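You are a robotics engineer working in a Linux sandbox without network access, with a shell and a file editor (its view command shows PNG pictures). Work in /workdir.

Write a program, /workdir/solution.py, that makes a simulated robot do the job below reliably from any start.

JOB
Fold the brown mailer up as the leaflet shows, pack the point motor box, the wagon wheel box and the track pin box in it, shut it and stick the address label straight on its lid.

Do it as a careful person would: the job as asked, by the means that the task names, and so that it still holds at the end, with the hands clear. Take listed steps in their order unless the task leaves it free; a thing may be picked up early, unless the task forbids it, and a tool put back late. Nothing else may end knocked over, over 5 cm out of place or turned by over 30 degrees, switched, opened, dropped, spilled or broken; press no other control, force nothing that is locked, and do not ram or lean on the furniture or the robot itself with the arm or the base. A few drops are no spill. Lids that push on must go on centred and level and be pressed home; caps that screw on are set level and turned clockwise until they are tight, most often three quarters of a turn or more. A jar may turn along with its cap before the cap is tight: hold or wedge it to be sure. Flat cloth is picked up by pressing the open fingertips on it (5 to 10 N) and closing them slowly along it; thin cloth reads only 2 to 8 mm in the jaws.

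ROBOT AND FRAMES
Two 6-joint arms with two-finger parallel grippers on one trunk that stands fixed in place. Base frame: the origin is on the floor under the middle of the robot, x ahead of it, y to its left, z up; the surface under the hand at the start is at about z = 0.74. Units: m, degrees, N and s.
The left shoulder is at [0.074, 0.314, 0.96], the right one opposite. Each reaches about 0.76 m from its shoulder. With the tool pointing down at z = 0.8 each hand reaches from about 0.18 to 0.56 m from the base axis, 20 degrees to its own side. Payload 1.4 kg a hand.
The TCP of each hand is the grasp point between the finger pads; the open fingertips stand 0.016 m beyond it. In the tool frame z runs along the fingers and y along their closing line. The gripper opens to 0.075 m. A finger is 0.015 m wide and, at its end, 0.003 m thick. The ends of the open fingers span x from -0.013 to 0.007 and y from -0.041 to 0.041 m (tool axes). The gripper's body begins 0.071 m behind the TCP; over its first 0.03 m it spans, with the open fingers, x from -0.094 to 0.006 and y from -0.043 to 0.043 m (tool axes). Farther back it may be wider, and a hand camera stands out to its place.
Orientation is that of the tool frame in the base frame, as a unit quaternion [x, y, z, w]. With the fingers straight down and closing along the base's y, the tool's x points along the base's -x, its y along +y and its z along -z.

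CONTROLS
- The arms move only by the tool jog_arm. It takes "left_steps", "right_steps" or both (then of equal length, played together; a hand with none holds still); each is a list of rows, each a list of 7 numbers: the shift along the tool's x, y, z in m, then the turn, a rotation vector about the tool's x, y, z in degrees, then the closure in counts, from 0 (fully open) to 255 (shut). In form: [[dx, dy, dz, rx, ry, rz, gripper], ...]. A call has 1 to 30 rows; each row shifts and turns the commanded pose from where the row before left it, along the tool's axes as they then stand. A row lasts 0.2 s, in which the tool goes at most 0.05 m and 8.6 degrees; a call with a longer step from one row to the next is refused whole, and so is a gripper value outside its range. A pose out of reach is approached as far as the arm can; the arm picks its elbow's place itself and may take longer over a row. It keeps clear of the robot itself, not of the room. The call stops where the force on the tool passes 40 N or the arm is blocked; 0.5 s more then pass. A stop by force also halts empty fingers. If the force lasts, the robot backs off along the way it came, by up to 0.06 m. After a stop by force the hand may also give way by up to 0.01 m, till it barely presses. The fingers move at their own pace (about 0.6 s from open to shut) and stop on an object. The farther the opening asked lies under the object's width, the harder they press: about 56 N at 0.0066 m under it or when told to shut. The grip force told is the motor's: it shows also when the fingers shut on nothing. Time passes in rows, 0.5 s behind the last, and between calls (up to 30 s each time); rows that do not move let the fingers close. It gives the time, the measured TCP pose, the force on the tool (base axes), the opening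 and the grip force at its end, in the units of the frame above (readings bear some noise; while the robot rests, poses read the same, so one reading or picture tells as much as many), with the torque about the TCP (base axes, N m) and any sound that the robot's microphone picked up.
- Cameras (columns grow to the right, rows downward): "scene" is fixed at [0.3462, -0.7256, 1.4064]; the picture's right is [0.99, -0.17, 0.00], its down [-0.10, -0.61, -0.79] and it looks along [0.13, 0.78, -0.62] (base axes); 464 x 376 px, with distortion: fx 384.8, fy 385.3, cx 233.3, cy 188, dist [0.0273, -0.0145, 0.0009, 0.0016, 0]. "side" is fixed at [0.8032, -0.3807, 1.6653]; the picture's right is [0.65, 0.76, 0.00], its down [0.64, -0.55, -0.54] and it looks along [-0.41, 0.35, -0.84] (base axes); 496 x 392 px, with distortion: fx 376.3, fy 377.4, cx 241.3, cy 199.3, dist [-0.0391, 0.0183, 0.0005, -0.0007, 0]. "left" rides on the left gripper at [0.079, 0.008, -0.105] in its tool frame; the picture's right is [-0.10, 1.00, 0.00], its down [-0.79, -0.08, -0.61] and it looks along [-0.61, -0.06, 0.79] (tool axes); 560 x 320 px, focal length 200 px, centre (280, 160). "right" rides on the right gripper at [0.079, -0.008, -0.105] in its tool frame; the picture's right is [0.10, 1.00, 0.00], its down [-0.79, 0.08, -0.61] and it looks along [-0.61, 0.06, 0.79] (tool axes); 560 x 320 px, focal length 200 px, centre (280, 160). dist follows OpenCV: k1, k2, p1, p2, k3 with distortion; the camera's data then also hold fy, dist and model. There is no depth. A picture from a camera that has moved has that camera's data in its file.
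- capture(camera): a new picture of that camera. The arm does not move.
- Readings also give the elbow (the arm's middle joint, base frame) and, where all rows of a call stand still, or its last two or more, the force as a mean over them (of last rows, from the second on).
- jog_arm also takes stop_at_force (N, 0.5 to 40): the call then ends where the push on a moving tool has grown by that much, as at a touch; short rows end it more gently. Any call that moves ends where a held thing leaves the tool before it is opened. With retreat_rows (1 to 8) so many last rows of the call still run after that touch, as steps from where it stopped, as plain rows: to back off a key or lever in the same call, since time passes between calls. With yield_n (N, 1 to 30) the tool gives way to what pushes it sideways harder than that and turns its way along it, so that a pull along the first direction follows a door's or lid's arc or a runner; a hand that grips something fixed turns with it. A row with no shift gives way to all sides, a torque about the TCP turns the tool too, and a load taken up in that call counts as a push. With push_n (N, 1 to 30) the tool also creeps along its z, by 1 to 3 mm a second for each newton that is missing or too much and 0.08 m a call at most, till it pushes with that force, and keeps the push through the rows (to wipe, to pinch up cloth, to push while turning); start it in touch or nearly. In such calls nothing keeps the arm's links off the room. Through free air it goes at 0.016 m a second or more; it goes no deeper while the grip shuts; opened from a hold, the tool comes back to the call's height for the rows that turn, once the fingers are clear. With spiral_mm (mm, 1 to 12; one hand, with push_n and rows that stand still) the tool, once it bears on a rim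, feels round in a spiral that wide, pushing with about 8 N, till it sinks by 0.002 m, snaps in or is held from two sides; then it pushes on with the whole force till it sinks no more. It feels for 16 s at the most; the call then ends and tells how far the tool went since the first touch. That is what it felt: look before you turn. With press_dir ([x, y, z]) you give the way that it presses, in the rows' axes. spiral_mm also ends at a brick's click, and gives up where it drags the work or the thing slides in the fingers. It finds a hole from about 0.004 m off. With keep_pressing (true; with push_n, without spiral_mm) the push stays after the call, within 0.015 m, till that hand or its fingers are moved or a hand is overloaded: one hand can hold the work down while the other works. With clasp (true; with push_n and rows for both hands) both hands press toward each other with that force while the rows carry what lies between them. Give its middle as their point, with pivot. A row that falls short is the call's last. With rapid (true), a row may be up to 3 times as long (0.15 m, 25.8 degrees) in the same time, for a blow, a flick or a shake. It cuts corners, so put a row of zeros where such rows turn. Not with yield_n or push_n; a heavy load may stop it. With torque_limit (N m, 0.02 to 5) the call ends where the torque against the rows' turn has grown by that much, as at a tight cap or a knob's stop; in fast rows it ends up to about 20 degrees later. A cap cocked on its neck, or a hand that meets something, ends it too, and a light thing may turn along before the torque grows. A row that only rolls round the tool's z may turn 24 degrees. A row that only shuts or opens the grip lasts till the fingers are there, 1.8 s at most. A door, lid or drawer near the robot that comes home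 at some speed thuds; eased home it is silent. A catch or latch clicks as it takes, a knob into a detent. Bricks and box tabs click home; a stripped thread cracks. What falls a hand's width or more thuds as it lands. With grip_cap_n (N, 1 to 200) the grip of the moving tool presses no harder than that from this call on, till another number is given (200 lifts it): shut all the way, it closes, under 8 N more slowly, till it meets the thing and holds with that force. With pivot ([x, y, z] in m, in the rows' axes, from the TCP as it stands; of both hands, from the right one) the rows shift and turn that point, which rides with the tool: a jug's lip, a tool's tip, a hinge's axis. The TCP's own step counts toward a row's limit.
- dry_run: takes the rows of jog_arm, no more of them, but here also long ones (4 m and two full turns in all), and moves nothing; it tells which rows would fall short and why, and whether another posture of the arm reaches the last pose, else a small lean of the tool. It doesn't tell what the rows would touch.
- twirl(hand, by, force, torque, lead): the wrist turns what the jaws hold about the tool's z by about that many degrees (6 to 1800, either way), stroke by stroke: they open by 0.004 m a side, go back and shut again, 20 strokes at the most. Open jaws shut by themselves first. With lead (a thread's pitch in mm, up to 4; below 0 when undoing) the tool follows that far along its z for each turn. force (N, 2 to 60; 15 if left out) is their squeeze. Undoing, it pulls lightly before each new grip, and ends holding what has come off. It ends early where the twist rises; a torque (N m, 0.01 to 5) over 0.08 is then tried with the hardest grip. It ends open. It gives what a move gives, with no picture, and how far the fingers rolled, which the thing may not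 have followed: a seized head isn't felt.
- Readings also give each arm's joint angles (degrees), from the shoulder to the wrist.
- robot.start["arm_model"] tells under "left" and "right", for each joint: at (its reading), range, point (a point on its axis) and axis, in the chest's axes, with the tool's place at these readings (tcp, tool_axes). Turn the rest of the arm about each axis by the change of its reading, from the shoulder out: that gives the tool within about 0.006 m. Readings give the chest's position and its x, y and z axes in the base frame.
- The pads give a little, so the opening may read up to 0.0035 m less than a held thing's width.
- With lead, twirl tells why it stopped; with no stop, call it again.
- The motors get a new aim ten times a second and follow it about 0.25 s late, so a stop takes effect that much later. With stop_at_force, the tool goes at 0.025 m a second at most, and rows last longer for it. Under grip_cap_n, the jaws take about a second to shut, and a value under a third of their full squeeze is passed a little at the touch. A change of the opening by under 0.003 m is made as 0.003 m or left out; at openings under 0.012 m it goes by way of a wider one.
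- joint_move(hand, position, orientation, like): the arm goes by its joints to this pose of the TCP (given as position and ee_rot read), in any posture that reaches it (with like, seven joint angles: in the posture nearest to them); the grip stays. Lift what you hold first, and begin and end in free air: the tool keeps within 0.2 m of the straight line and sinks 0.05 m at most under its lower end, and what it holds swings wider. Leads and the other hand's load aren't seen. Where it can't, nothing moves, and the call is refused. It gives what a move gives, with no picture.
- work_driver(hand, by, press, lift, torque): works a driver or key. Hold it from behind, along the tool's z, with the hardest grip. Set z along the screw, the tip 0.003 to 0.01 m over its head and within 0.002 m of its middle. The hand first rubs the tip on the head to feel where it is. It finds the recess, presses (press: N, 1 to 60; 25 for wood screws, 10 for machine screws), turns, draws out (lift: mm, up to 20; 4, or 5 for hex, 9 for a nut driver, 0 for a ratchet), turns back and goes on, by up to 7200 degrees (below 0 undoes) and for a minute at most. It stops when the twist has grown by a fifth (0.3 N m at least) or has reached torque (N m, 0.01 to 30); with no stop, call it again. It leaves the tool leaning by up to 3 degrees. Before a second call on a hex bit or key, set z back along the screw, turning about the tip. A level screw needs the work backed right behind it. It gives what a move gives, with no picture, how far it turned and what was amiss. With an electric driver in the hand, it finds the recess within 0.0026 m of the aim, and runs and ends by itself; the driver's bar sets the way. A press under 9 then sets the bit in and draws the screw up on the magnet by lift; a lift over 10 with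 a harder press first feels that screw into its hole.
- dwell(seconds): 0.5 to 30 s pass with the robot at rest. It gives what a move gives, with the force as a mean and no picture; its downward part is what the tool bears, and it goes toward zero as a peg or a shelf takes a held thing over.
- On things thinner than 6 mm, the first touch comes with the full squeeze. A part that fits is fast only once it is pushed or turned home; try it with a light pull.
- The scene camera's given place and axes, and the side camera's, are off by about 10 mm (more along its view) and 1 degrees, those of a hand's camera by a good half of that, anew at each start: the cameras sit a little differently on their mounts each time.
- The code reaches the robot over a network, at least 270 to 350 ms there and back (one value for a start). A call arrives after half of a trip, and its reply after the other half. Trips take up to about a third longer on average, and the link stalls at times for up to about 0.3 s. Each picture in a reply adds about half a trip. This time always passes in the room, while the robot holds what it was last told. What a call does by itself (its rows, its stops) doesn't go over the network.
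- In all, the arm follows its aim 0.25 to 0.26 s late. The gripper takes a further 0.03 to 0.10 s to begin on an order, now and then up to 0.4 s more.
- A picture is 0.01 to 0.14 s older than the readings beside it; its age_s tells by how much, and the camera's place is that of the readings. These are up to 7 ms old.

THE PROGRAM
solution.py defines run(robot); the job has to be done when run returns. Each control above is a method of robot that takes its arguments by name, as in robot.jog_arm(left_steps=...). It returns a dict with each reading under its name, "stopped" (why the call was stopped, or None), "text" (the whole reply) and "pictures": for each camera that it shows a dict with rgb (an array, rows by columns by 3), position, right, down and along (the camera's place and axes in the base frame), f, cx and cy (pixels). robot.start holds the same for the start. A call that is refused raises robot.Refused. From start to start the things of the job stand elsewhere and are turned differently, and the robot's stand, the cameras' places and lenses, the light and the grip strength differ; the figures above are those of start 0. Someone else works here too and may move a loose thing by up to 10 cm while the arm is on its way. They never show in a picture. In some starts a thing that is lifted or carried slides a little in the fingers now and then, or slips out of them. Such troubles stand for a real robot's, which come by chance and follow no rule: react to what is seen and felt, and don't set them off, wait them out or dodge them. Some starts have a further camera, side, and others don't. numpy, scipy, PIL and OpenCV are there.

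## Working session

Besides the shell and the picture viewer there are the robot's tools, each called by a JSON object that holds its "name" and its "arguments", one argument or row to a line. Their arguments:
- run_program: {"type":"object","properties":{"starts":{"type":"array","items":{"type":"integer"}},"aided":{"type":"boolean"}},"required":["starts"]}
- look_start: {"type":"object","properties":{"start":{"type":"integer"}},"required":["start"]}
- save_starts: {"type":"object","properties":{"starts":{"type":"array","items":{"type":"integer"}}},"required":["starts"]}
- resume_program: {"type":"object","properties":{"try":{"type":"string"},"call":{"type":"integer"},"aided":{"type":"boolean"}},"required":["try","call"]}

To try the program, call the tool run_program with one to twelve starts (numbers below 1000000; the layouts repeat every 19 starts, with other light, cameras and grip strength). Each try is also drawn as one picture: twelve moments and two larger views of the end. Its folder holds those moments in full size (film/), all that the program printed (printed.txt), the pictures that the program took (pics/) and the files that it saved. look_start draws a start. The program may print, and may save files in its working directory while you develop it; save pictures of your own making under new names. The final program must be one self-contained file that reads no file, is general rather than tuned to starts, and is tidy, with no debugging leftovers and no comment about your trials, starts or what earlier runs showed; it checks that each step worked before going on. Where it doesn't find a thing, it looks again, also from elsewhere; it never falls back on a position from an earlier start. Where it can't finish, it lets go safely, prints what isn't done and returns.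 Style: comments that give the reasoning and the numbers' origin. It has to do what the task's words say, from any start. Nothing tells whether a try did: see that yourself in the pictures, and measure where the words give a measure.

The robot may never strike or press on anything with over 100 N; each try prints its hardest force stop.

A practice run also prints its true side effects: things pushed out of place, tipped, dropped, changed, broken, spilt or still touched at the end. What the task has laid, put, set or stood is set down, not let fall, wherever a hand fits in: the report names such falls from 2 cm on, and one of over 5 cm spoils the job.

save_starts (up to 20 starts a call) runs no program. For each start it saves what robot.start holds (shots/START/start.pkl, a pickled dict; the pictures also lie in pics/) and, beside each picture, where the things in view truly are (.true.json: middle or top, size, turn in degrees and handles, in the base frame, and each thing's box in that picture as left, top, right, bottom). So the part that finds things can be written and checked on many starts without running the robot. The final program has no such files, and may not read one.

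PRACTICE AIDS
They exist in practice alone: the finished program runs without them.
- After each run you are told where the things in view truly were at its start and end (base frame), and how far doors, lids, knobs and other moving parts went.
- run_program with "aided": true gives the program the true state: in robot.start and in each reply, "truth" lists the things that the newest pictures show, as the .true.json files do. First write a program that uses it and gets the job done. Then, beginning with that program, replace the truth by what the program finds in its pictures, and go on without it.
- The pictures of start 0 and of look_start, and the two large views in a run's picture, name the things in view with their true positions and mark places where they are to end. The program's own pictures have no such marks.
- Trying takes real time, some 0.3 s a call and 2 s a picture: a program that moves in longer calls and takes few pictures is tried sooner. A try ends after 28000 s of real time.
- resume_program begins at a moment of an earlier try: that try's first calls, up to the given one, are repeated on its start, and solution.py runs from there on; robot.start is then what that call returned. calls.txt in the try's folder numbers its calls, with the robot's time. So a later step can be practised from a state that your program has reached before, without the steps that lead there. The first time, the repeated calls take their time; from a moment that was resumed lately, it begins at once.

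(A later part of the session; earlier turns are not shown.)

```bash
cd /workdir; cat src/c_mailer.py src/d_see.py
```

```text
# ---------------------------------------------------------------- the mailer

# The mailer's frame lies on the table under the middle of its floor: x runs from the front wall
# to the lid, y to the left. The blank's measures are taken from pictures of it lying flat.
CARD = 3.0
HALF_X, HALF_Y = 56.5, 93.3         # the floor, crease to crease
WALL = 73.2                         # height of a wall, crease to crease
EAR_Y, LID_Y, LID = 90.0, 82.0, 110.0
STRIP, INNER = 6.8, 71.0            # the top and the inner leaf of a side wall


def mirrored(half):
    return half + [(x, -y) for x, y in half[::-1]]


def blank():
    """Panels as name: (parent, point on the crease, crease axis, convex outline), parents first."""
    mid, back, top = CARD / 2, HALF_X + WALL, HALF_Y + WALL
    panels = {"floor": (None, None, None, mirrored([(-HALF_X, HALF_Y), (HALF_X, HALF_Y)])),
              "front": ("floor", (-HALF_X, 0, mid), (0, 1, 0), mirrored([(-129.1, EAR_Y), (-HALF_X, EAR_Y)])),
              "back": ("floor", (HALF_X, 0, mid), (0, -1, 0), mirrored([(HALF_X, EAR_Y), (back, EAR_Y)])),
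              "lid": ("back", (back, 0, mid), (0, -1, 0), mirrored([(back, LID_Y), (back + LID, LID_Y)])),
              "tuck": ("lid", (back + LID, 0, mid), (0, -1, 0),
                       mirrored([(back + LID, 77.4), (290, 77.4), (302.6, 72.3), (307.9, 59.5)]))}
    ear = [(60.5, EAR_Y), (60.5, 142.1), (111.5, 142.1), (126.3, 118), (127.3, EAR_Y)]
    wing = [(133, LID_Y), (138, 100), (151, 121.5), (165, 134.5), (181, 146), (211, 146), (234, LID_Y)]
    for hand, s in SIDE.items():
        for name, parent, y, outline in (
                ("front ear", "front", EAR_Y, [(-x, y) for x, y in ear]),
                ("back ear", "back", EAR_Y, ear),
                ("outer", "floor", HALF_Y, [(-58, HALF_Y), (-58, top), (58, top), (58, HALF_Y)]),
                ("top", hand + " outer", top, [(-53, top), (-53, top + STRIP), (53, top + STRIP), (53, top)]),
                ("inner", hand + " top", top + STRIP, [(-52.7, top + STRIP), (-51.8, top + STRIP + INNER),
                                                       (51.8, top + STRIP + INNER), (52.7, top + STRIP)]),
                ("wing", "lid", LID_Y, wing)):
            panels[f"{hand} {name}"] = (parent, (0, s * y, mid), (s, 0, 0), [(a, s * b) for a, b in outline])
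    # Outlines run anticlockwise, so that an edge's outward normal lies to its right.
    return {n: (p, None if c is None else np.array(c, float), a,
                cv2.convexHull(np.array(o, np.float32))[:, 0].astype(float)) for n, (p, c, a, o) in panels.items()}


PANELS = blank()
CREASES = [n for n in PANELS if n != "floor"]
SLABS = {n: Solid([np.array([(*p, z) for p in panel[3] for z in (0, CARD)])]) for n, panel in PANELS.items()}


def unfold(angles):
    """Pose of every panel in the mailer's frame, from a dict of crease angles (flat where none is given)."""
    poses = {}
    for name, (parent, point, axis, _) in PANELS.items():
        poses[name] = np.eye(4) if parent is None else poses[parent] @ about(point, axis, angles.get(name, 0.0))
    return poses


# ---------------------------------------------------------------- seeing the mailer

def rim_points(spacing=5.0):
    """Points along every panel's outline: panel number, flat position, outward normal."""
    rows = []
    for k, (_, _, _, outline) in enumerate(PANELS.values()):
        for a, b in zip(outline, np.roll(outline, -1, 0)):
            length = np.linalg.norm(b - a) - 4      # corners are left out: they blur
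            count, along = int(np.ceil(length / spacing)), unit(b - a)
            rows += [(k, *(a + along * (2 + (i + 0.5) * length / count)), 0, along[1], -along[0], 0)
                     for i in range(count if length > 4 else 0)]
    rows = np.array(rows)
    rows = rows[(rows[:, 1] > -128) | (abs(rows[:, 2]) > 13)]   # the front wall's thumb notch
    return rows[:, 0].astype(int), rows[:, 1:4], rows[:, 4:7]


RIM_PANEL, RIM_AT, RIM_OUT = rim_points()


def hangs_on(panel, crease):
    return panel == crease or panel is not None and hangs_on(PANELS[panel][0], crease)


MOVED_BY = np.array([[hangs_on(p, c) for c in CREASES] for p in PANELS], float)


class Mailer:
    """Where the mailer is and how far each crease is folded."""

    def __init__(self, frame, angles=None):
        self.frame, self.angles = frame, {**dict.fromkeys(CREASES, 0.0), **(angles or {})}

    def copy(self):
        return Mailer(self.frame.copy(), self.angles)

    def panels(self):
        return np.array([self.frame @ T for T in unfold(self.angles).values()])

    def hits(self, eye, points):
        """How far along each ray from the eye through a point it meets each panel: 1 at the point, inf never."""
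        out = np.full((len(points), len(PANELS)), np.inf)
        for k, (T, (_, _, _, outline)) in enumerate(zip(self.panels(), PANELS.values())):
            e, p = carry(inverse(T), eye), carry(inverse(T), points)
            sides = unit(np.roll(outline, -1, 0) - outline) @ [[0, -1], [1, 0]]
            for z in (0.3, CARD - 0.3):
                t = (z - e[2]) / np.where(abs(p[:, 2] - e[2]) < 1e-9, 1e-9, p[:, 2] - e[2])
                spot = e[:2] + t[:, None] * (p - e)[:, :2]
                inside = (spot @ sides.T - (outline * sides).sum(1)).max(1) < 0.3
                out[:, k] = np.minimum(out[:, k], np.where(inside & (t > 0), t, np.inf))
        return out

    def outline_in(self, view):
        """The rim points in sight: index, place, pixel, outward direction in the picture, and if card lies behind."""
        T = self.panels()[RIM_PANEL]
        R, eye = T[:, :3, :3], view.pose[:3, 3]
        low = np.einsum("nij,nj->ni", R, RIM_AT) + T[:, :3, 3]
        out, up = np.einsum("nij,nj->ni", R, RIM_OUT), R[:, :, 2]
        # Of a cut edge's two lines the outline is the far one where the cut faces the camera.
        above, facing = ((eye - low) * up).sum(1) > CARD / 2, ((eye - low) * out).sum(1) > 0
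        X = low + up * CARD * (above != facing)[:, None]
        uv = view.pixels(X)
        along = view.pixels(X + np.cross(up, out)) - uv
        normal = unit(along) @ [[0, -1], [1, 0]]
        outward = ((view.pixels(X + out) - uv) * normal).sum(1)
        normal *= np.sign(outward)[:, None]
        scale = view.depth(X) / view.f[0]       # mm a pixel
        ok = (view.depth(X) > 25) & view.shows(uv) & (np.linalg.norm(along, axis=1) * scale > 0.25)
        index = np.flatnonzero(ok)
        X, uv, normal, scale = X[ok], uv[ok], normal[ok], scale[ok]
        side = (normal @ view.pose[:3, :2].T) * scale[:, None]
        distance = np.linalg.norm(X - eye, axis=1)
        inner, outer = self.hits(eye, X - 0.5 * side), self.hits(eye, X + 3.5 * side)
        inner[np.arange(len(X)), RIM_PANEL[index]] = np.inf
        clear = (1 - inner.min(1)) * distance < 5
        beyond = (outer.min(1) - 1) * distance
        return index[clear], X[clear], uv[clear], normal[clear], beyond[clear]


def peaks(score):
    """Place of each row's highest value, to a fraction of a sample, and that value."""
    k = np.clip(score.argmax(1), 1, score.shape[1] - 2)
    a, b, c = (score[np.arange(len(k)), k + i] for i in (-1, 0, 1))
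    return k + np.clip(0.5 * (a - c) / np.minimum(a - 2 * b + c, -1e-6), -1, 1), b


def card_edges(view, mailer, reach):
    """Look along the normals of the expected outline for the step from brown card to anything greyer."""
    index, X, uv, normal, beyond = mailer.outline_in(view)
    keep = np.isinf(beyond)
    index, X, uv, normal = index[keep], X[keep], uv[keep], normal[keep]
    if not len(index):
        return index, X, uv, normal, 0
    steps = np.arange(-reach - 3, reach + 3.01, 0.5)
    line = uv[:, None] + normal[:, None] * steps[:, None]
    rgb, shown = view.sample(line), view.shows(line)
    redness = rgb[..., 0] - rgb[..., 2]
    tint = redness / (rgb.sum(-1) + 10)
    # Card is about 0.2 redder than the grey table by this measure, whatever the light's cast.
    usable = (tint[:, :-12] - tint[:, 12:] > 0.07) & shown[:, :-12] & shown[:, 12:]
    at, strength = peaks((redness[:, 4:-8] - redness[:, 8:-4]) * usable)
    offset = -reach + 0.5 * at
    ok = (strength > 4) & (abs(offset) < reach - 0.3)
    return index[ok], X[ok], uv[ok] + normal[ok] * offset[ok, None], normal[ok], len(ok)


def fit_mailer(views, mailer, loose, creases=None, shake=(0.8, 0.25), reaches=(12, 7, 4, 2.5, 2.5)):
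    """Move the model until its outline lies on the card's edges in the views.

    loose: spreads of the frame's six freedoms; creases: spread of each angle that may change;
    shake: how far each camera may be off (mm, degrees). Returns the model with its support noted.
    """
    creases = creases or {}
    columns = [CREASES.index(c) for c in creases]
    spread = np.r_[loose, list(creases.values()), np.tile(np.repeat(shake, 3), len(views))] + 1e-6
    x, first, told = np.zeros(len(spread)), 6 + len(columns), [v.pose for v in views]

    def place():
        frame = pose(mailer.frame[:3, 3] + x[:3], turn(x[3:6]) @ mailer.frame[:3, :3])
        for i, (view, T) in enumerate(zip(views, told)):
            d = x[first + 6 * i:first + 6 * i + 6]
            view.pose = pose(T[:3, 3] + d[:3], turn(d[3:]) @ T[:3, :3])
        return Mailer(frame, {**mailer.angles, **{c: mailer.angles[c] + a for c, a in zip(creases, x[6:])}})

    for reach in reaches:
        model = place()
        found = [card_edges(v, model, reach) for v in views]
        panels = model.panels()
        local = [np.einsum("nij,nj->ni", np.linalg.inv(panels)[RIM_PANEL[f[0]]], np.c_[f[1], np.ones(len(f[1]))]) for f in found]
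        for _ in range(3):
            model = place()
            panels = model.panels()
            rows, misses = [], []
            for i, (view, (index, _, seen, normal, _)) in enumerate(zip(views, found)):
                X = np.einsum("nij,nj->ni", panels[RIM_PANEL[index]], local[i])[:, :3]
                uv = view.pixels(X)
                pull = np.stack([((view.pixels(X + e) - uv) * normal).sum(1) for e in np.eye(3)], -1)
                J = np.zeros((len(X), len(x)))
                J[:, :3], J[:, 3:6] = pull, np.radians(np.cross(X - model.frame[:3, 3], pull))
                for j, k in enumerate(columns):
                    _, point, axis, _ = PANELS[CREASES[k]]
                    lever = np.cross(X - carry(panels[k + 1], point), pull) @ (panels[k + 1][:3, :3] @ axis)
                    J[:, 6 + j] = np.radians(lever) * MOVED_BY[RIM_PANEL[index], k]
                J[:, first + 6 * i:first + 6 * i + 6] = -np.c_[pull, np.radians(np.cross(X - view.pose[:3, 3], pull))]
                rows.append(J)
                misses.append(((seen - uv) * normal).sum(1))
            J, miss = np.vstack(rows), np.concatenate(misses)
            width = reach / 4       # neighbouring points err alike, hence the generous 2.5 below
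            weight = 1 / (1 + (miss / width) ** 2) / (2.5 * width) ** 2
            H = J.T @ (J * weight[:, None]) + np.diag(spread ** -2)
            x += np.linalg.solve(H, J.T @ (weight * miss) - x / spread ** 2)
    model = place()
    model.cameras = [v.pose for v in views]
    for view, T in zip(views, told):
        view.pose = T
    model.information = H
    model.doubt = dict(zip(("x", "y", "z", "roll", "pitch", "yaw", *creases), np.sqrt(np.diag(np.linalg.inv(H)))))
    model.met = int((abs(miss) < 1).sum())
    model.share = model.met / max(sum(f[4] for f in found), 1)
    return model


# ---------------------------------------------------------------- calibration

def finger_edges(opening):
    """Points on the fingers' outline, its direction there, and the way out in the picture."""
    rows = []
    for s in (-1, 1):
        lines = [(0, 1, 8, 1), (1, 2, 12, 1)] + ([(3, 4, 8, -1)] if opening > 55 else [])
        for a, b, count, way in lines:
            for t in np.linspace(0.1, 0.85, count):
                point = FINGER[a] + (FINGER[b] - FINGER[a]) * t + (0, opening / 2, 0)
                rows.append((*point * (1, s, 1), *unit(FINGER[b] - FINGER[a]) * (1, s, 1), way * s, 0))
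        rows += [(*(FINGER[0] * (1, 0.6, 1) + (0, opening / 2, 0)) * (1, s, 1), 0, 1, 0, 0, -1)] * 2
    return np.split(np.array(rows), (3, 6), axis=1)


def finger_offset(arm, views):
    """How far the camera sits off its told place on the hand, from where it sees the dark fingers."""
    lines = []
    for view in views:
        X, along, way = finger_edges(view.opening)
        normal = unit(view.pixels(X + along, arm.lens) - view.pixels(X, arm.lens)) @ [[0, -1], [1, 0]]
        lines.append((view, X, normal * np.sign((normal * way).sum(1))[:, None]))

    def contrast(view, uv, normal):
        return view.sample(uv + 0.75 * normal)[..., 0] - view.sample(uv - 0.75 * normal)[..., 0]

    grid = np.stack(np.meshgrid(*[np.arange(-16.5, 17, 1.5)] * 3), -1).reshape(-1, 3)
    score = sum(np.tanh(contrast(v, v.pixels(X - grid[:, None], arm.lens), n) / 20).sum(1) for v, X, n in lines[:3])
    offset = grid[score.argmax()]
    for reach in (3, 2, 1.5):
        steps, rows, misses = np.arange(-reach, reach + 0.01, 0.25), [], []
        for view, X, normal in lines:
            uv, J = slopes(lambda d: view.pixels(X - d, arm.lens), offset)
            at, strength = peaks(contrast(view, uv[:, None] + normal[:, None] * steps[:, None], normal[:, None]))
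            rows.append(np.einsum("ni,nij->nj", normal, J)[strength > 15])
            misses.append((0.25 * at - reach)[strength > 15])
        J, miss = np.vstack(rows), np.concatenate(misses)
        weight = 1 / (1 + (3 * miss / reach) ** 2)
        offset = offset + np.linalg.solve(J.T @ (J * weight[:, None]) + 0.01 * np.eye(3), J.T @ (weight * miss))
    return offset


def sight(view, mailer):
    """The camera's pose in the flat blank's frame and its covariance, or None where the fit is poor."""
    fit = fit_mailer([view], mailer, np.zeros(6), shake=(15, 3), reaches=(22, 14, 8, 4, 2.5, 2.5))
    if fit.met < 60 or fit.share < 0.6:
        return None
    return view, inverse(mailer.frame) @ fit.cameras[0], np.linalg.inv(fit.information[6:, 6:])


def calibrate(rig, sights, frame):
    """Fit the blank's place and the errors of arms and fixed cameras to all sightings of the blank."""
    fingers = {h: finger_offset(a, [s[0] for s in sights if s[0].hand == h]) for h, a in rig.arms.items()}
    spread = np.r_[ERROR_SPREAD, ERROR_SPREAD, 50, 50, 10]
    expected = np.zeros(len(spread))
    for i, hand in enumerate(HANDS):
        expected[24 * i + 18:24 * i + 21], spread[24 * i + 18:24 * i + 21] = fingers[hand], 0.3
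    mine = [s for s in sights if s[0].hand]
    weights = [rig.arms[s[0].hand].weight(s[0].q) for s in mine]
    play = np.diag(np.r_[0.8, 0.8, 0.5, 0.15, 0.15, 0.15] ** 2)     # backlash and the readings' rounding
    scales = [np.linalg.inv(np.linalg.cholesky(s[2] + play)) for s in mine]

    def misses(x):
        out = []
        for (view, seen, _), weight, scale in zip(mine, weights, scales):
            arm, e = rig.arms[view.hand], x[24 * HANDS.index(view.hand):][:24]
            out.append(scale @ gap(arm.true(view.q, e, weight) @ arm.mount(e), frame @ level(*x[48:], 0) @ seen))
        return np.array(out)

    x = expected.copy()
    for round_ in range(4):
        miss, J = slopes(misses, x)
        trust = np.repeat(1 / (1 + (miss ** 2).sum(1) / 20) if round_ else np.ones(len(miss)), 6)
        J = J.reshape(-1, len(x))
        x -= np.linalg.solve(J.T @ (J * trust[:, None]) + np.diag(spread ** -2),
                             J.T @ (trust * miss.ravel()) + (x - expected) / spread ** 2)
    for i, hand in enumerate(HANDS):
        rig.arms[hand].errors = x[24 * i:24 * i + 24]
    frame = frame @ level(*x[48:], 0)
    for view, seen, _ in sights:
        if not view.hand:
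            d = inverse(view.told) @ frame @ seen
            rig.fixed[view.name] = np.r_[d[:3, 3], turn_of(d)]
    return frame, np.sqrt((miss ** 2).mean(1))
```

```bash
cd /workdir; cat src/d2_things.py src/e_room.py dev.py data.py show.sh lay.py t24.py
```

```text
# ---------------------------------------------------------------- seeing the other things

def marks(points, facing, weight):
    """Rows of a template: a point, the side that it is seen from, and whether the thing's look is expected there."""
    points = np.reshape(points, (-1, 3))
    return np.c_[points, np.broadcast_to(facing, points.shape), np.broadcast_to(weight, len(points))]


def slab_marks(length, width, height, depths, middle=0.0):
    """Template of a block whose top is at z = 0: points just inside and outside its outline, at several depths."""
    rows = []
    for out, half, span in (((1, 0, 0), length, width), ((-1, 0, 0), length, width),
                            ((0, 1, 0), width, length), ((0, -1, 0), width, length)):
        out = np.array(out, float)
        edge = out * half / 2 + np.outer(np.linspace(-0.42, 0.42, 7), np.cross(UP, out) * span) + (middle, 0, 0)
        for d in depths:
            # The outline runs along the foot of a side that faces the camera, and along the top of the others.
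            rows += [marks(edge - d * out, UP, 1), marks(edge + d * out, -out, -1),
                     marks(edge + d * out - height * UP, out, -1), marks(edge - (height - min(d, height / 2)) * UP, out, 1)]
    return np.vstack(rows)


def ramp(x, width):
    return np.clip(x / width, -1, 1).astype(np.float32)


def brown(view):
    """Card is 0.46 redder than blue by the table's measure, the board 0.3; the dark and the boxes are left out."""
    return ramp(np.minimum.reduce([view.red - view.blue - 0.2, 0.6 - view.red, view.light + 1.6]), 0.12)


class Thing:
    """A thing that is found by its look; its frame lies in the middle of its top unless said otherwise."""

    def __init__(self, name, likeness, template, solid, top, region, yaws, size=None):
        self.name, self.likeness, self.template, self.solid, self.size = name, likeness, template, Solid(solid), size
        self.top, self.region, self.yaws, self.frame = top, region, yaws, None

    def agreement(self, views, images, places, template):
        """For places (x, y, yaw, z): how much speaks for each in the views, and how much was in sight to judge by."""
        c, s = cosd(places[:, 2:3]), sind(places[:, 2:3])
        X, facing = (np.stack([c * x - s * y, s * x + c * y, z + 0 * c], -1) for x, y, z in (template.T[:3], template.T[3:6]))
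        X += places[:, None, [0, 1, 3]]
        score, support = np.zeros((2, len(places)))
        for view, image in zip(views, images):
            uv = view.pixels(X)
            seen = view.shows(uv) & (view.depth(X) > 25) & (((view.pose[:3, 3] - X) * facing).sum(-1) > 0)
            score += (seen * view.sample(uv, image)) @ template[:, 6]
            support += seen @ abs(template[:, 6])
        return score, support

    def climb(self, views, images, place, steps, rounds):
        """Step to the best neighbouring place, with steps that halve whenever none is better."""
        moves = np.unique(np.stack(np.meshgrid(*[(-1, 0, 1)] * 4), -1).reshape(-1, 4) * steps, axis=0)
        for _ in range(4 * rounds):
            score, support = self.agreement(views, images, place + moves, self.template)
            best = score.argmax()
            place = place + moves[best]
            if not moves[best].any():
                moves, rounds = moves / 2, rounds - 1
                if not rounds:
                    break
        return score[best], support[best], place

    def find(self, views, near=None, rise=0.0, least=0.45):
        """Look near a frame, or else all over; with `rise` the height is sought too. Says if it was seen."""
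        images = [self.likeness(v) for v in views]
        if near is None:
            x0, x1, y0, y1 = self.region
            spots = block(range(x0, x1, 10), range(y0, y1, 10), [0]) @ np.eye(3, 4) + (0, 0, 0, self.top)
            spots = spots[self.agreement(views, images, spots, marks((0, 0, 0), UP, 1))[0] > 0] if self.size else spots[::3]
            places = (spots[:, None] + np.outer(self.yaws, (0, 0, 1, 0))).reshape(-1, 4)
            few = self.template[::1 + len(self.template) // 70]
            score = np.concatenate([[]] + [self.agreement(views, images, places[i:i + 3000], few)[0] for i in range(0, len(places), 3000)])
            seeds = places[np.argsort(-score)[:40:4]]
        else:
            seeds = [np.r_[near[:2, 3], yaw_of(near), near[2, 3]]]
        tries = [self.climb(views, images, seed, (6, 6, 6, 0), 1) for seed in seeds]
        if not tries:
            return False
        score, support, place = self.climb(views, images, max(tries, key=lambda t: t[0])[2], (3, 3, 3, rise), 5)
        self.quality = score / max(support, 0.4 * abs(self.template[:, 6]).sum())
        if self.quality > least:
            self.frame = level(*place)
        return self.quality > least


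def box(name, size, likeness):
    """A box has one colour, but for a white band along the right half of its top."""
    length, width, height = size
    template = slab_marks(*size, (1, 3, 7))
    template[(template[:, 5] > 0) & (template[:, 1] < 0.1 * width), 6] = 0
    band = block(np.linspace(-0.4, 0.4, 7) * length, (-0.3 * width, -0.05 * width), [0])
    template = np.r_[template[template[:, 6] != 0], marks(band, UP, -1), marks(band * (1, -1, 1) + (0, 0.1 * width, 0), UP, 1)]
    return Thing(name, likeness, template, [block((-length / 2, length / 2), (-width / 2, width / 2), (-height, 0))],
                 TABLE + BOARD + height, (150, 830, -330, 660), range(0, 360, 20), size)


BOARD = 6.0         # thickness of the board that the boxes lie on
FEEDER = 75.0       # height of the label's feeder


def other_things():
    """The boxes, largest first, the label on its feeder, the board and the leaflet; measures are from pictures."""
    boxes = [box("point motor box", (85, 50, 17), lambda v: ramp(np.minimum(-0.15 - v.red, 0.3 - abs(v.blue)), 0.12)),
             box("wagon wheel box", (75, 45, 16), lambda v: ramp(np.minimum(-0.42 - v.blue - v.red, 0.55 - v.red), 0.25)),
             box("track pin box", (60, 40, 16), lambda v: ramp(v.red + 0.3 * v.blue - 0.4, 0.25))]
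    # The white label's last 24 mm stand out over the near edge of the dark feeder.
    label = slab_marks(80, 60, 0, (0.7, 2, 6))
    label = np.r_[label[(label[:, 0] > -8) & ((label[:, 6] < 0) | (label[:, 5] > 0))],
                  marks(block((0, 30, 60, 90), (-48, 48), [0]), UP, -3), marks(block((60, 90), (-20, 20), [0]), UP, -3)]
    label = Thing("label", lambda v: ramp(np.exp(v.light) - 0.95, 0.5), label,
                  [block((-16, 102), (-60, 60), (-FEEDER, 0)), block((-41, 0), (-31, 31), (-2, 1))],
                  TABLE + FEEDER, (230, 680, -620, -120), range(-60, 61, 10), (80, 60, 0))
    board = Thing("board", lambda v: ramp(np.maximum(v.red - v.blue - 0.15, -0.15 - v.red), 0.1), slab_marks(110, 240, BOARD, (3, 10)),
                  [block((-55, 55), (-120, 120), (-BOARD, 0))], TABLE + BOARD, (200, 780, 130, 600), range(0, 180, 10), (110, 240, BOARD))
    # The leaflet's frame is the middle of its foot; it leans at 60 degrees and has ten dark pictures in three rows.
    slope = turn((0, -60, 0))
    pictures = np.r_[block((140, 225), (-153, -52, 52, 153), [0]), block([55], (-85, 102), [0]), block([55], (-145, 80), [0])]
    paper = np.r_[block((188, 115), (-195, -98, 4, 104, 200), [0]), block((20, 55), (-190, -20, 25, 185), [0])]
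    sheet = np.r_[marks(pictures @ slope.T, slope[:, 2], -1.5), marks(paper @ slope.T, slope[:, 2], 1)]
    leaflet = Thing("leaflet", lambda v: ramp(v.light - cv2.blur(v.light, (41, 41)), 0.15), sheet,
                    [np.r_[block((0, 165), (-212, 212), [0]), block([155], (-212, 212), [268])]], TABLE, (540, 950, -250, 250), range(-30, 31, 6))
    return boxes, label, board, leaflet


def mailer_thing(mailer):
    """The mailer in its present shape as a thing to look for: it is brown all over."""
    flat = block(range(-120, 310, 16), range(-232, 240, 16), [CARD])
    on = np.isfinite(Mailer(np.eye(4)).hits(1e6 * UP, flat))
    points = np.vstack([carry(T, flat[on[:, k]]) for k, T in enumerate(unfold(mailer.angles).values())])
    return Thing("mailer", brown, marks(points, UP, 1), SLABS["floor"].pieces, TABLE, (180, 600, -250, 250), range(-45, 46, 5), (1, 1, 1))


# ---------------------------------------------------------------- keeping clear

# The stand that carries the arms, measured in the fixed cameras' pictures; it overhangs the table.
STAND = Solid([block((-100, 170), (-430, 430), (850, 880))], 25)


class Posture:
    """An arm at given joint readings, with what is needed to measure its room."""

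    def __init__(self, arm, q=None, opening=None):
        self.q = arm.aim_q if q is None else q
        self.tool = arm.true(self.q)
        self.solids = hand_solids(int(round(arm.grip if opening is None else opening)))
        self.balls, self.radii = arm.links(self.q)
        self.load = getattr(arm, "load", None)

    def from_body(self, solid, T, first=0):
        """Room between a solid and all of the arm but its fingers."""
        links = solid.distance(carry(inverse(T), self.balls[first:])) - self.radii[first:]
        return min(links.min(), clearance(self.solids[1], self.tool, solid, T))

    def from_fingers(self, solid, T):
        room = clearance(self.solids[0], self.tool, solid, T)
        return min(room, clearance(self.load[0], self.tool @ self.load[1], solid, T)) if self.load else room

    def from_arm(self, other):
        links = np.linalg.norm(self.balls[:, None] - other.balls, axis=2) - self.radii[:, None] - other.radii
        mine = [min(self.from_body(s, other.tool), self.from_fingers(s, other.tool)) for s in other.solids]
        theirs = [(s.distance(carry(inverse(self.tool), other.balls)) - other.radii).min() for s in self.solids]
        return min(links.min(), *mine, *theirs)

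    def room(self, things, other=None):
        """Room to everything, by name; a name that starts with "fingers" is the fingers' room."""
        lowest = [carry(self.tool, s.points)[:, 2].min() for s in self.solids]
        out = {"fingers table": lowest[0] - TABLE, "table": min(lowest[1], (self.balls[:, 2] - self.radii).min()) - TABLE,
               "stand": min(self.from_body(STAND, np.eye(4), 8), self.from_fingers(STAND, np.eye(4)))}
        for name, (solid, T) in things.items():
            out[name], out["fingers " + name] = self.from_body(solid, T), self.from_fingers(solid, T)
        if other:
            out["other arm"] = self.from_arm(other)
        return out


def other_hand(hand):
    return HANDS[hand == "left"]


def panels_of(mailer):
    return {name: (SLABS[name], T) for name, T in zip(PANELS, mailer.panels())}


def route(arm, goal, opening, things, other, margin=18.0):
    """Joint readings that lead through free air from where the arm is to the goal's, or None.

    The stops on offer lie up, back and aside from both ends, on the arm's own side, and at random
    near those. The shortest way over them is tried, and a leg that is not free is struck out.
    """
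    def room(q):
        return np.array(list(Posture(arm, q, opening).room(things, other).values()))

    def far(a, b):
        return abs(a - b) @ [1, 1, 0.8, 0.4, 0.3, 0.2]      # about 8 mm of the hand's way a unit

    ends = [(q, room(q)) for q in (arm.aim_q, goal)]
    # The robot guards itself against its stand and its other arm, so there the margin only has to spare a refusal.
    margin = np.array([{"stand": 5, "other arm": 10}.get(n, margin) for n in Posture(arm).room(things, other)])

    def fits(q):
        """Near its ends a route may be as tight as they are; from there the margin grows."""
        return (room(q) >= np.min([margin] + [np.minimum(r, r / 2) - 2 + 0.5 * far(q, end) for end, r in ends], axis=0)).all()

    @cache
    def free(i, k):
        count = int(np.ceil(max(far(stops[i], stops[k]) / 2.5, 1)))
        return all(fits(stops[i] + (stops[k] - stops[i]) * n / count) for n in sorted(range(1, count), key=lambda n: -(n & -n)))

    def offers():
        """More and more stops: none, then the likely ones, then random ones."""
        yield []
        poses = [pose(distance * unit(way)) @ arm.true(q) for q, _ in ends for distance in (45, 130)
                 for way in (UP, -arm.true(q)[:3, 2], (-1, arm.side, 1), (0, arm.side, 0.2))]
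        yield ([arm.solve(T, ends[i // 8][0])[0] for i, T in enumerate(poses)]
               + [arm.reach(tool((x, y * arm.side, 940), (20, 0)))[0] for x, y in ((320, 240), (340, 400), (480, 420))])
        for _ in range(4):
            yield [np.clip(stops[i] + dice.normal(0, [10, 10, 12, 18, 18, 30]), arm.low(), arm.high())
                   for i in dice.integers(len(stops), size=25)]

    stops, dice = [arm.aim_q, goal], np.random.default_rng(0)
    for offer in offers():
        stops += filter(fits, offer)
        cost = (far(np.array(stops)[:, None], np.array(stops)) + 5) ** 2    # short legs are likelier to be free
        while (before := dijkstra(cost, indices=1, return_predecessors=True)[1])[0] > 0:
            way = [0]
            while way[-1] != 1:
                way.append(before[way[-1]])
            blocked = next((leg for leg in zip(way, way[1:]) if not free(*sorted(leg))), None)
            if not blocked:
                for i in range(len(way) - 2, 0, -1):
                    if free(*sorted((way[i - 1], way[i + 1]))):
                        del way[i]
                return [stops[i] for i in way[1:]]
            cost[blocked] = cost[blocked[::-1]] = 0
    return None
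"""dev helpers: loads src/*.py into one namespace, records calls, checkpoints"""
import glob, pickle, time, os, sys, traceback, types
lib=types.ModuleType('lib'); sys.modules['lib']=lib
for _f in sorted(glob.glob('/workdir/src/*.py')): exec(compile(open(_f).read(),_f,'exec'),lib.__dict__)
from lib import *
np.set_printoptions(precision=1,suppress=True,linewidth=170)
class Rec:
    def __init__(s,robot):
        s.r=robot; s.start=robot.start; s.Refused=robot.Refused; s.log=[('start',{},robot.start)]; s.f=open('log.txt','w'); s.n=0; s.T={}; s.snaps=[]
    def __getattr__(s,n):
        if n.startswith('__'): raise AttributeError(n)
        def f(**k):
            r=getattr(s.r,n)(**k); s.log.append((n,k,r)); s.n+=1
            if n=='capture':
                for t in r.get('truth',[]): s.T[t['name'].replace('brown mailer ','')]=dict(t,n=s.n)
            if r.get('stopped'): s.p('   STOP',s.n,r['stopped'][:110])
            for key in r:
                if 'sound' in key or 'hear' in key or 'reach' in key: s.p('   NOTE',s.n,key[:30],r[key])
            return r
        return f
    def save(s): pickle.dump(s.log,open('log.pkl','wb'))
    def p(s,*a): print(*[round(float(x),1) if isinstance(x,(float,np.floating)) else x for x in a],file=s.f,flush=True)
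    def truth(s,since=0):
        short=lambda n:''.join(w[0] for w in n.split()[:-1]).upper()+n.split()[-1]
        out=[f"{short(n)}={t['now']:.0f}" for n,t in s.T.items() if 'now' in t and t['n']>since and abs(t['now'])>0.9]
        m=s.T.get('brown mailer')
        if m and m['n']>since: out.append(f"M={[round(c*1000) for c in m['centre']]},{m['yaw']+90:.0f},t{m['tilt']}")
        return ' '.join(out)
    def snap(s,tag,cams=('scene','side'),keep=None):
        n=s.n
        for c in cams:
            im=s.capture(camera=c)['pictures'][c]
            if keep is None or c in keep: s.snaps.append((tag,c,im))
        s.p(f'[{s.n}]',tag,s.truth(n))
    def check(s,tag,obj):
        rig=obj['rig']; rb=rig.robot; rig.robot=None
        pickle.dump((s.n,obj),open(f'ck_{tag}.pkl','wb')); rig.robot=rb; s.p('CHECK',tag,s.n)
    def resume(s,path):
        s.n,obj=pickle.load(open(path,'rb')); obj['rig'].robot=s; return obj
def sheet(snaps,centre,path,cols=4,size=300,span=400):
    tiles=[]
    for tag,c,im in snaps:
        v=View(im);rgb=(255*(v.rgb/255.)**0.75).astype(np.uint8)
        if c in('scene','side'):
            u=v.pixels(np.array([centre]))[0];r=span/2*v.f[0]/v.depth(centre);k=size/2/r
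            t=cv2.warpAffine(rgb,np.array([[k,0,size/2-k*u[0]],[0,k,size/2-k*u[1]]]),(size,size),flags=cv2.INTER_CUBIC)
        else:
            t=cv2.resize(rgb[::-1,::-1][:,120:440],(size,size),interpolation=cv2.INTER_AREA)
        cv2.putText(t,tag,(3,14),0,0.5,(255,255,0),1);tiles.append(t)
    if not tiles: return
    while len(tiles)%cols: tiles.append(0*tiles[0])
    cv2.imwrite(path,np.vstack([np.hstack(tiles[i:i+cols]) for i in range(0,len(tiles),cols)])[...,::-1])
def runner(body,robot,centre=(390,-15,780),**k):
    b=Rec(robot)
    try: body(b)
    except Exception: b.p(traceback.format_exc())
    finally:
        b.save(); sheet(b.snaps,np.array(getattr(b,'__dict__').get('centre',centre),float),'sheet.png',**k)
        os.system('cp log.txt /workdir/v/log.txt; cp sheet.png /workdir/v/sheet.png 2>/dev/null')
def start_cal(b):
    o=b.resume('/workdir/runs/005_start0/ck_cal.pkl')
    for a in o['rig'].arms.values(): a.errors[20]-=2
    return o
def stater(b,rig,F):
    def st(tag,h='left',on=TIP,cams=None,keep=()):
        a=rig.arms[h]; n=b.n
        for c in cams or (h,'side','scene'):
            im=b.capture(camera=c)['pictures'][c]
            if c in keep: b.snaps.append((tag,c,im))
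        b.p(f'[{b.n}]',tag,carry(inverse(F)@a.now(),on),a.force,f'w{a.opening:.0f}',b.truth(n))
    return st
SHELF=Solid([block((-100,170),(-430,430),(850,880))],25)
def room(arm,q,op,M=None,other=None,things=()):
    """clearances by name; other=(arm,q,op)"""
    T=arm.true(q); fing,body=hand_solids(int(round(op))); c,r=arm.links(q); out={}
    out['table']=min(carry(T,body.points)[:,2].min(),(c[:,2]-r).min())-TABLE
    out['ftable']=carry(T,fing.points)[:,2].min()-TABLE
    sol=[('shelf',SHELF,np.eye(4))]+list(things)
    if M is not None: sol+=[(n,SLABS[n],P) for n,P in zip(PANELS,M.panels())]
    for n,s,P in sol:
        k=8 if n=='shelf' else 0
        out['f:'+n]=clearance(fing,T,s,P); out[n]=min(clearance(body,T,s,P),(s.distance(carry(inverse(P),c[k:]))-r[k:]).min())
    if other:
        a2,q2,op2=other; T2=a2.true(q2); s2=hand_solids(int(round(op2))); c2,r2=a2.links(q2)
        out['other']=min(*[clearance(a,T,b,T2) for a in (fing,body) for b in s2],(np.linalg.norm(c[:,None]-c2,axis=2)-r[:,None]-r2).min(),
            *[(b.distance(carry(inverse(T2),c))-r).min() for b in s2],*[(b.distance(carry(inverse(T),c2))-r2).min() for b in (fing,body)])
    return out
def report(tag,arm,T,op,M=None,other=None,things=(),lim=12,q0=None):
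    q,miss=arm.reach(T) if q0 is None else arm.solve(T,q0)
    r=room(arm,q,op,M,other,things)
    print(tag,f'miss {miss:.0f}' if miss>1 else '',np.round(q).astype(int),' '.join(f'{k}={v:.0f}' for k,v in sorted(r.items(),key=lambda x:x[1]) if v<lim))
    return q
def offline():
    class R: start=pickle.load(open('/workdir/shots/0/start.pkl','rb'))
    return Rig(R)
def fork(point,roll=0,pitch=0,facing=0,on=TIP):
    R=turn((0,0,facing))@turn((roll,0,0))@turn((0,-pitch,0))@np.diag([-1.,1,-1])
    return pose(np.asarray(point,float)-R@np.asarray(on,float),R)
"""views (calibrated) + truth from the old start-0 logs"""
from ops import *
def views(run,cams=None):
    o=pickle.load(open('/workdir/runs/005_start0/ck_cal.pkl','rb'))[1]; rig=o['rig']
    for a in rig.arms.values(): a.errors[20]-=2
    L=pickle.load(open(f'/workdir/runs/{run}_start0/log.pkl','rb')); T={}
    for i,(n,k,r) in enumerate(L):
        if 'right_position' in r: rig.note(r)
        if n=='capture':
            for t in r.get('truth',[]): T[t['name']]=dict(t,n=i)
            if cams and k['camera'] not in cams: continue
            rig.robot=type('R',(),{'capture':staticmethod(lambda camera:r)}); v=rig.look(k['camera']); v.i=i; v.T=dict(T); yield v
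#!/bin/bash
sed -E 's/([LR](Owall|Fear|Bear|Wtop|Iwall)|[FB]wall)=(88|89|90|91) //g' /workdir/v/log.txt | sed -E "s/[LR](Wtop|Iwall)=(8[45]|9[456]) //g" | grep -v '^ *[~^]' | cut -c1-190 | tail -${1:-45}
from dev import *
import json
def truth(s):
    T={}
    for f in glob.glob(f'/workdir/shots/{s}/pics/*.true.json'):
        for t in json.load(open(f))['things']: T[t['name']]=t
    return T
if __name__=='__main__':
  for s in range(19):
    T=truth(s); m=T['brown mailer']; F=level(m['centre'][0]*1000,m['centre'][1]*1000,m['yaw']+90)
    st=pickle.load(open(f'shots/{s}/start.pkl','rb'))
    o=f"{s:2d} M({F[0,3]:.0f},{F[1,3]:4.0f},{yaw_of(F):3.0f}) "
    for n in ('point motor box','wagon wheel box','track pin box','address label'):
        if n in T:
            p=carry(inverse(F),np.array(T[n]['centre'])*1000); o+=f"{n[0]}({p[0]:4.0f},{p[1]:4.0f},{wrap(T[n]['yaw']-yaw_of(F),180):3.0f}) "
        else: o+=' '*17
    o+=str(np.round(np.array(st['pictures']['scene']['position'])*1000))+(' side' if 'side' in st['pictures'] else '')
    print(o)
from ops import *
from lay import truth
for n in range(19):
    T=truth(n); st=pickle.load(open(f'shots/{n}/start.pkl','rb'))
    rig=Rig(type('R',(),{'start':st,'capture':staticmethod(lambda camera:st)}))
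    V=[rig.look(c) for c in st['pictures']]
    boxes,label,board,leaf=other_things(); out=[]; t0=time.time()
    for th,key,a,per in [(mailer_thing(Mailer(np.eye(4))),'brown mailer',90,360),*[(b,b.name,0,180) for b in boxes],(label,'address label',90,360),(board,'wagon wheel box',0,180),(leaf,None,0,0)]:
        th.find(V,least=-1); F=th.frame
        if F is None: out.append('NONE'); continue
        t=T.get(key); e=np.r_[F[:2,3],yaw_of(F)] if not t else np.r_[F[:2,3]-np.array(t['centre'][:2])*1000,wrap(yaw_of(F)-t['yaw']-a,per)]
        out.append('%4.0f%4.0f%4.0f q%.2f'%(*e,th.quality))
    print('%2d'%n,'|'.join(out),'%.0f'%(time.time()-t0))
```

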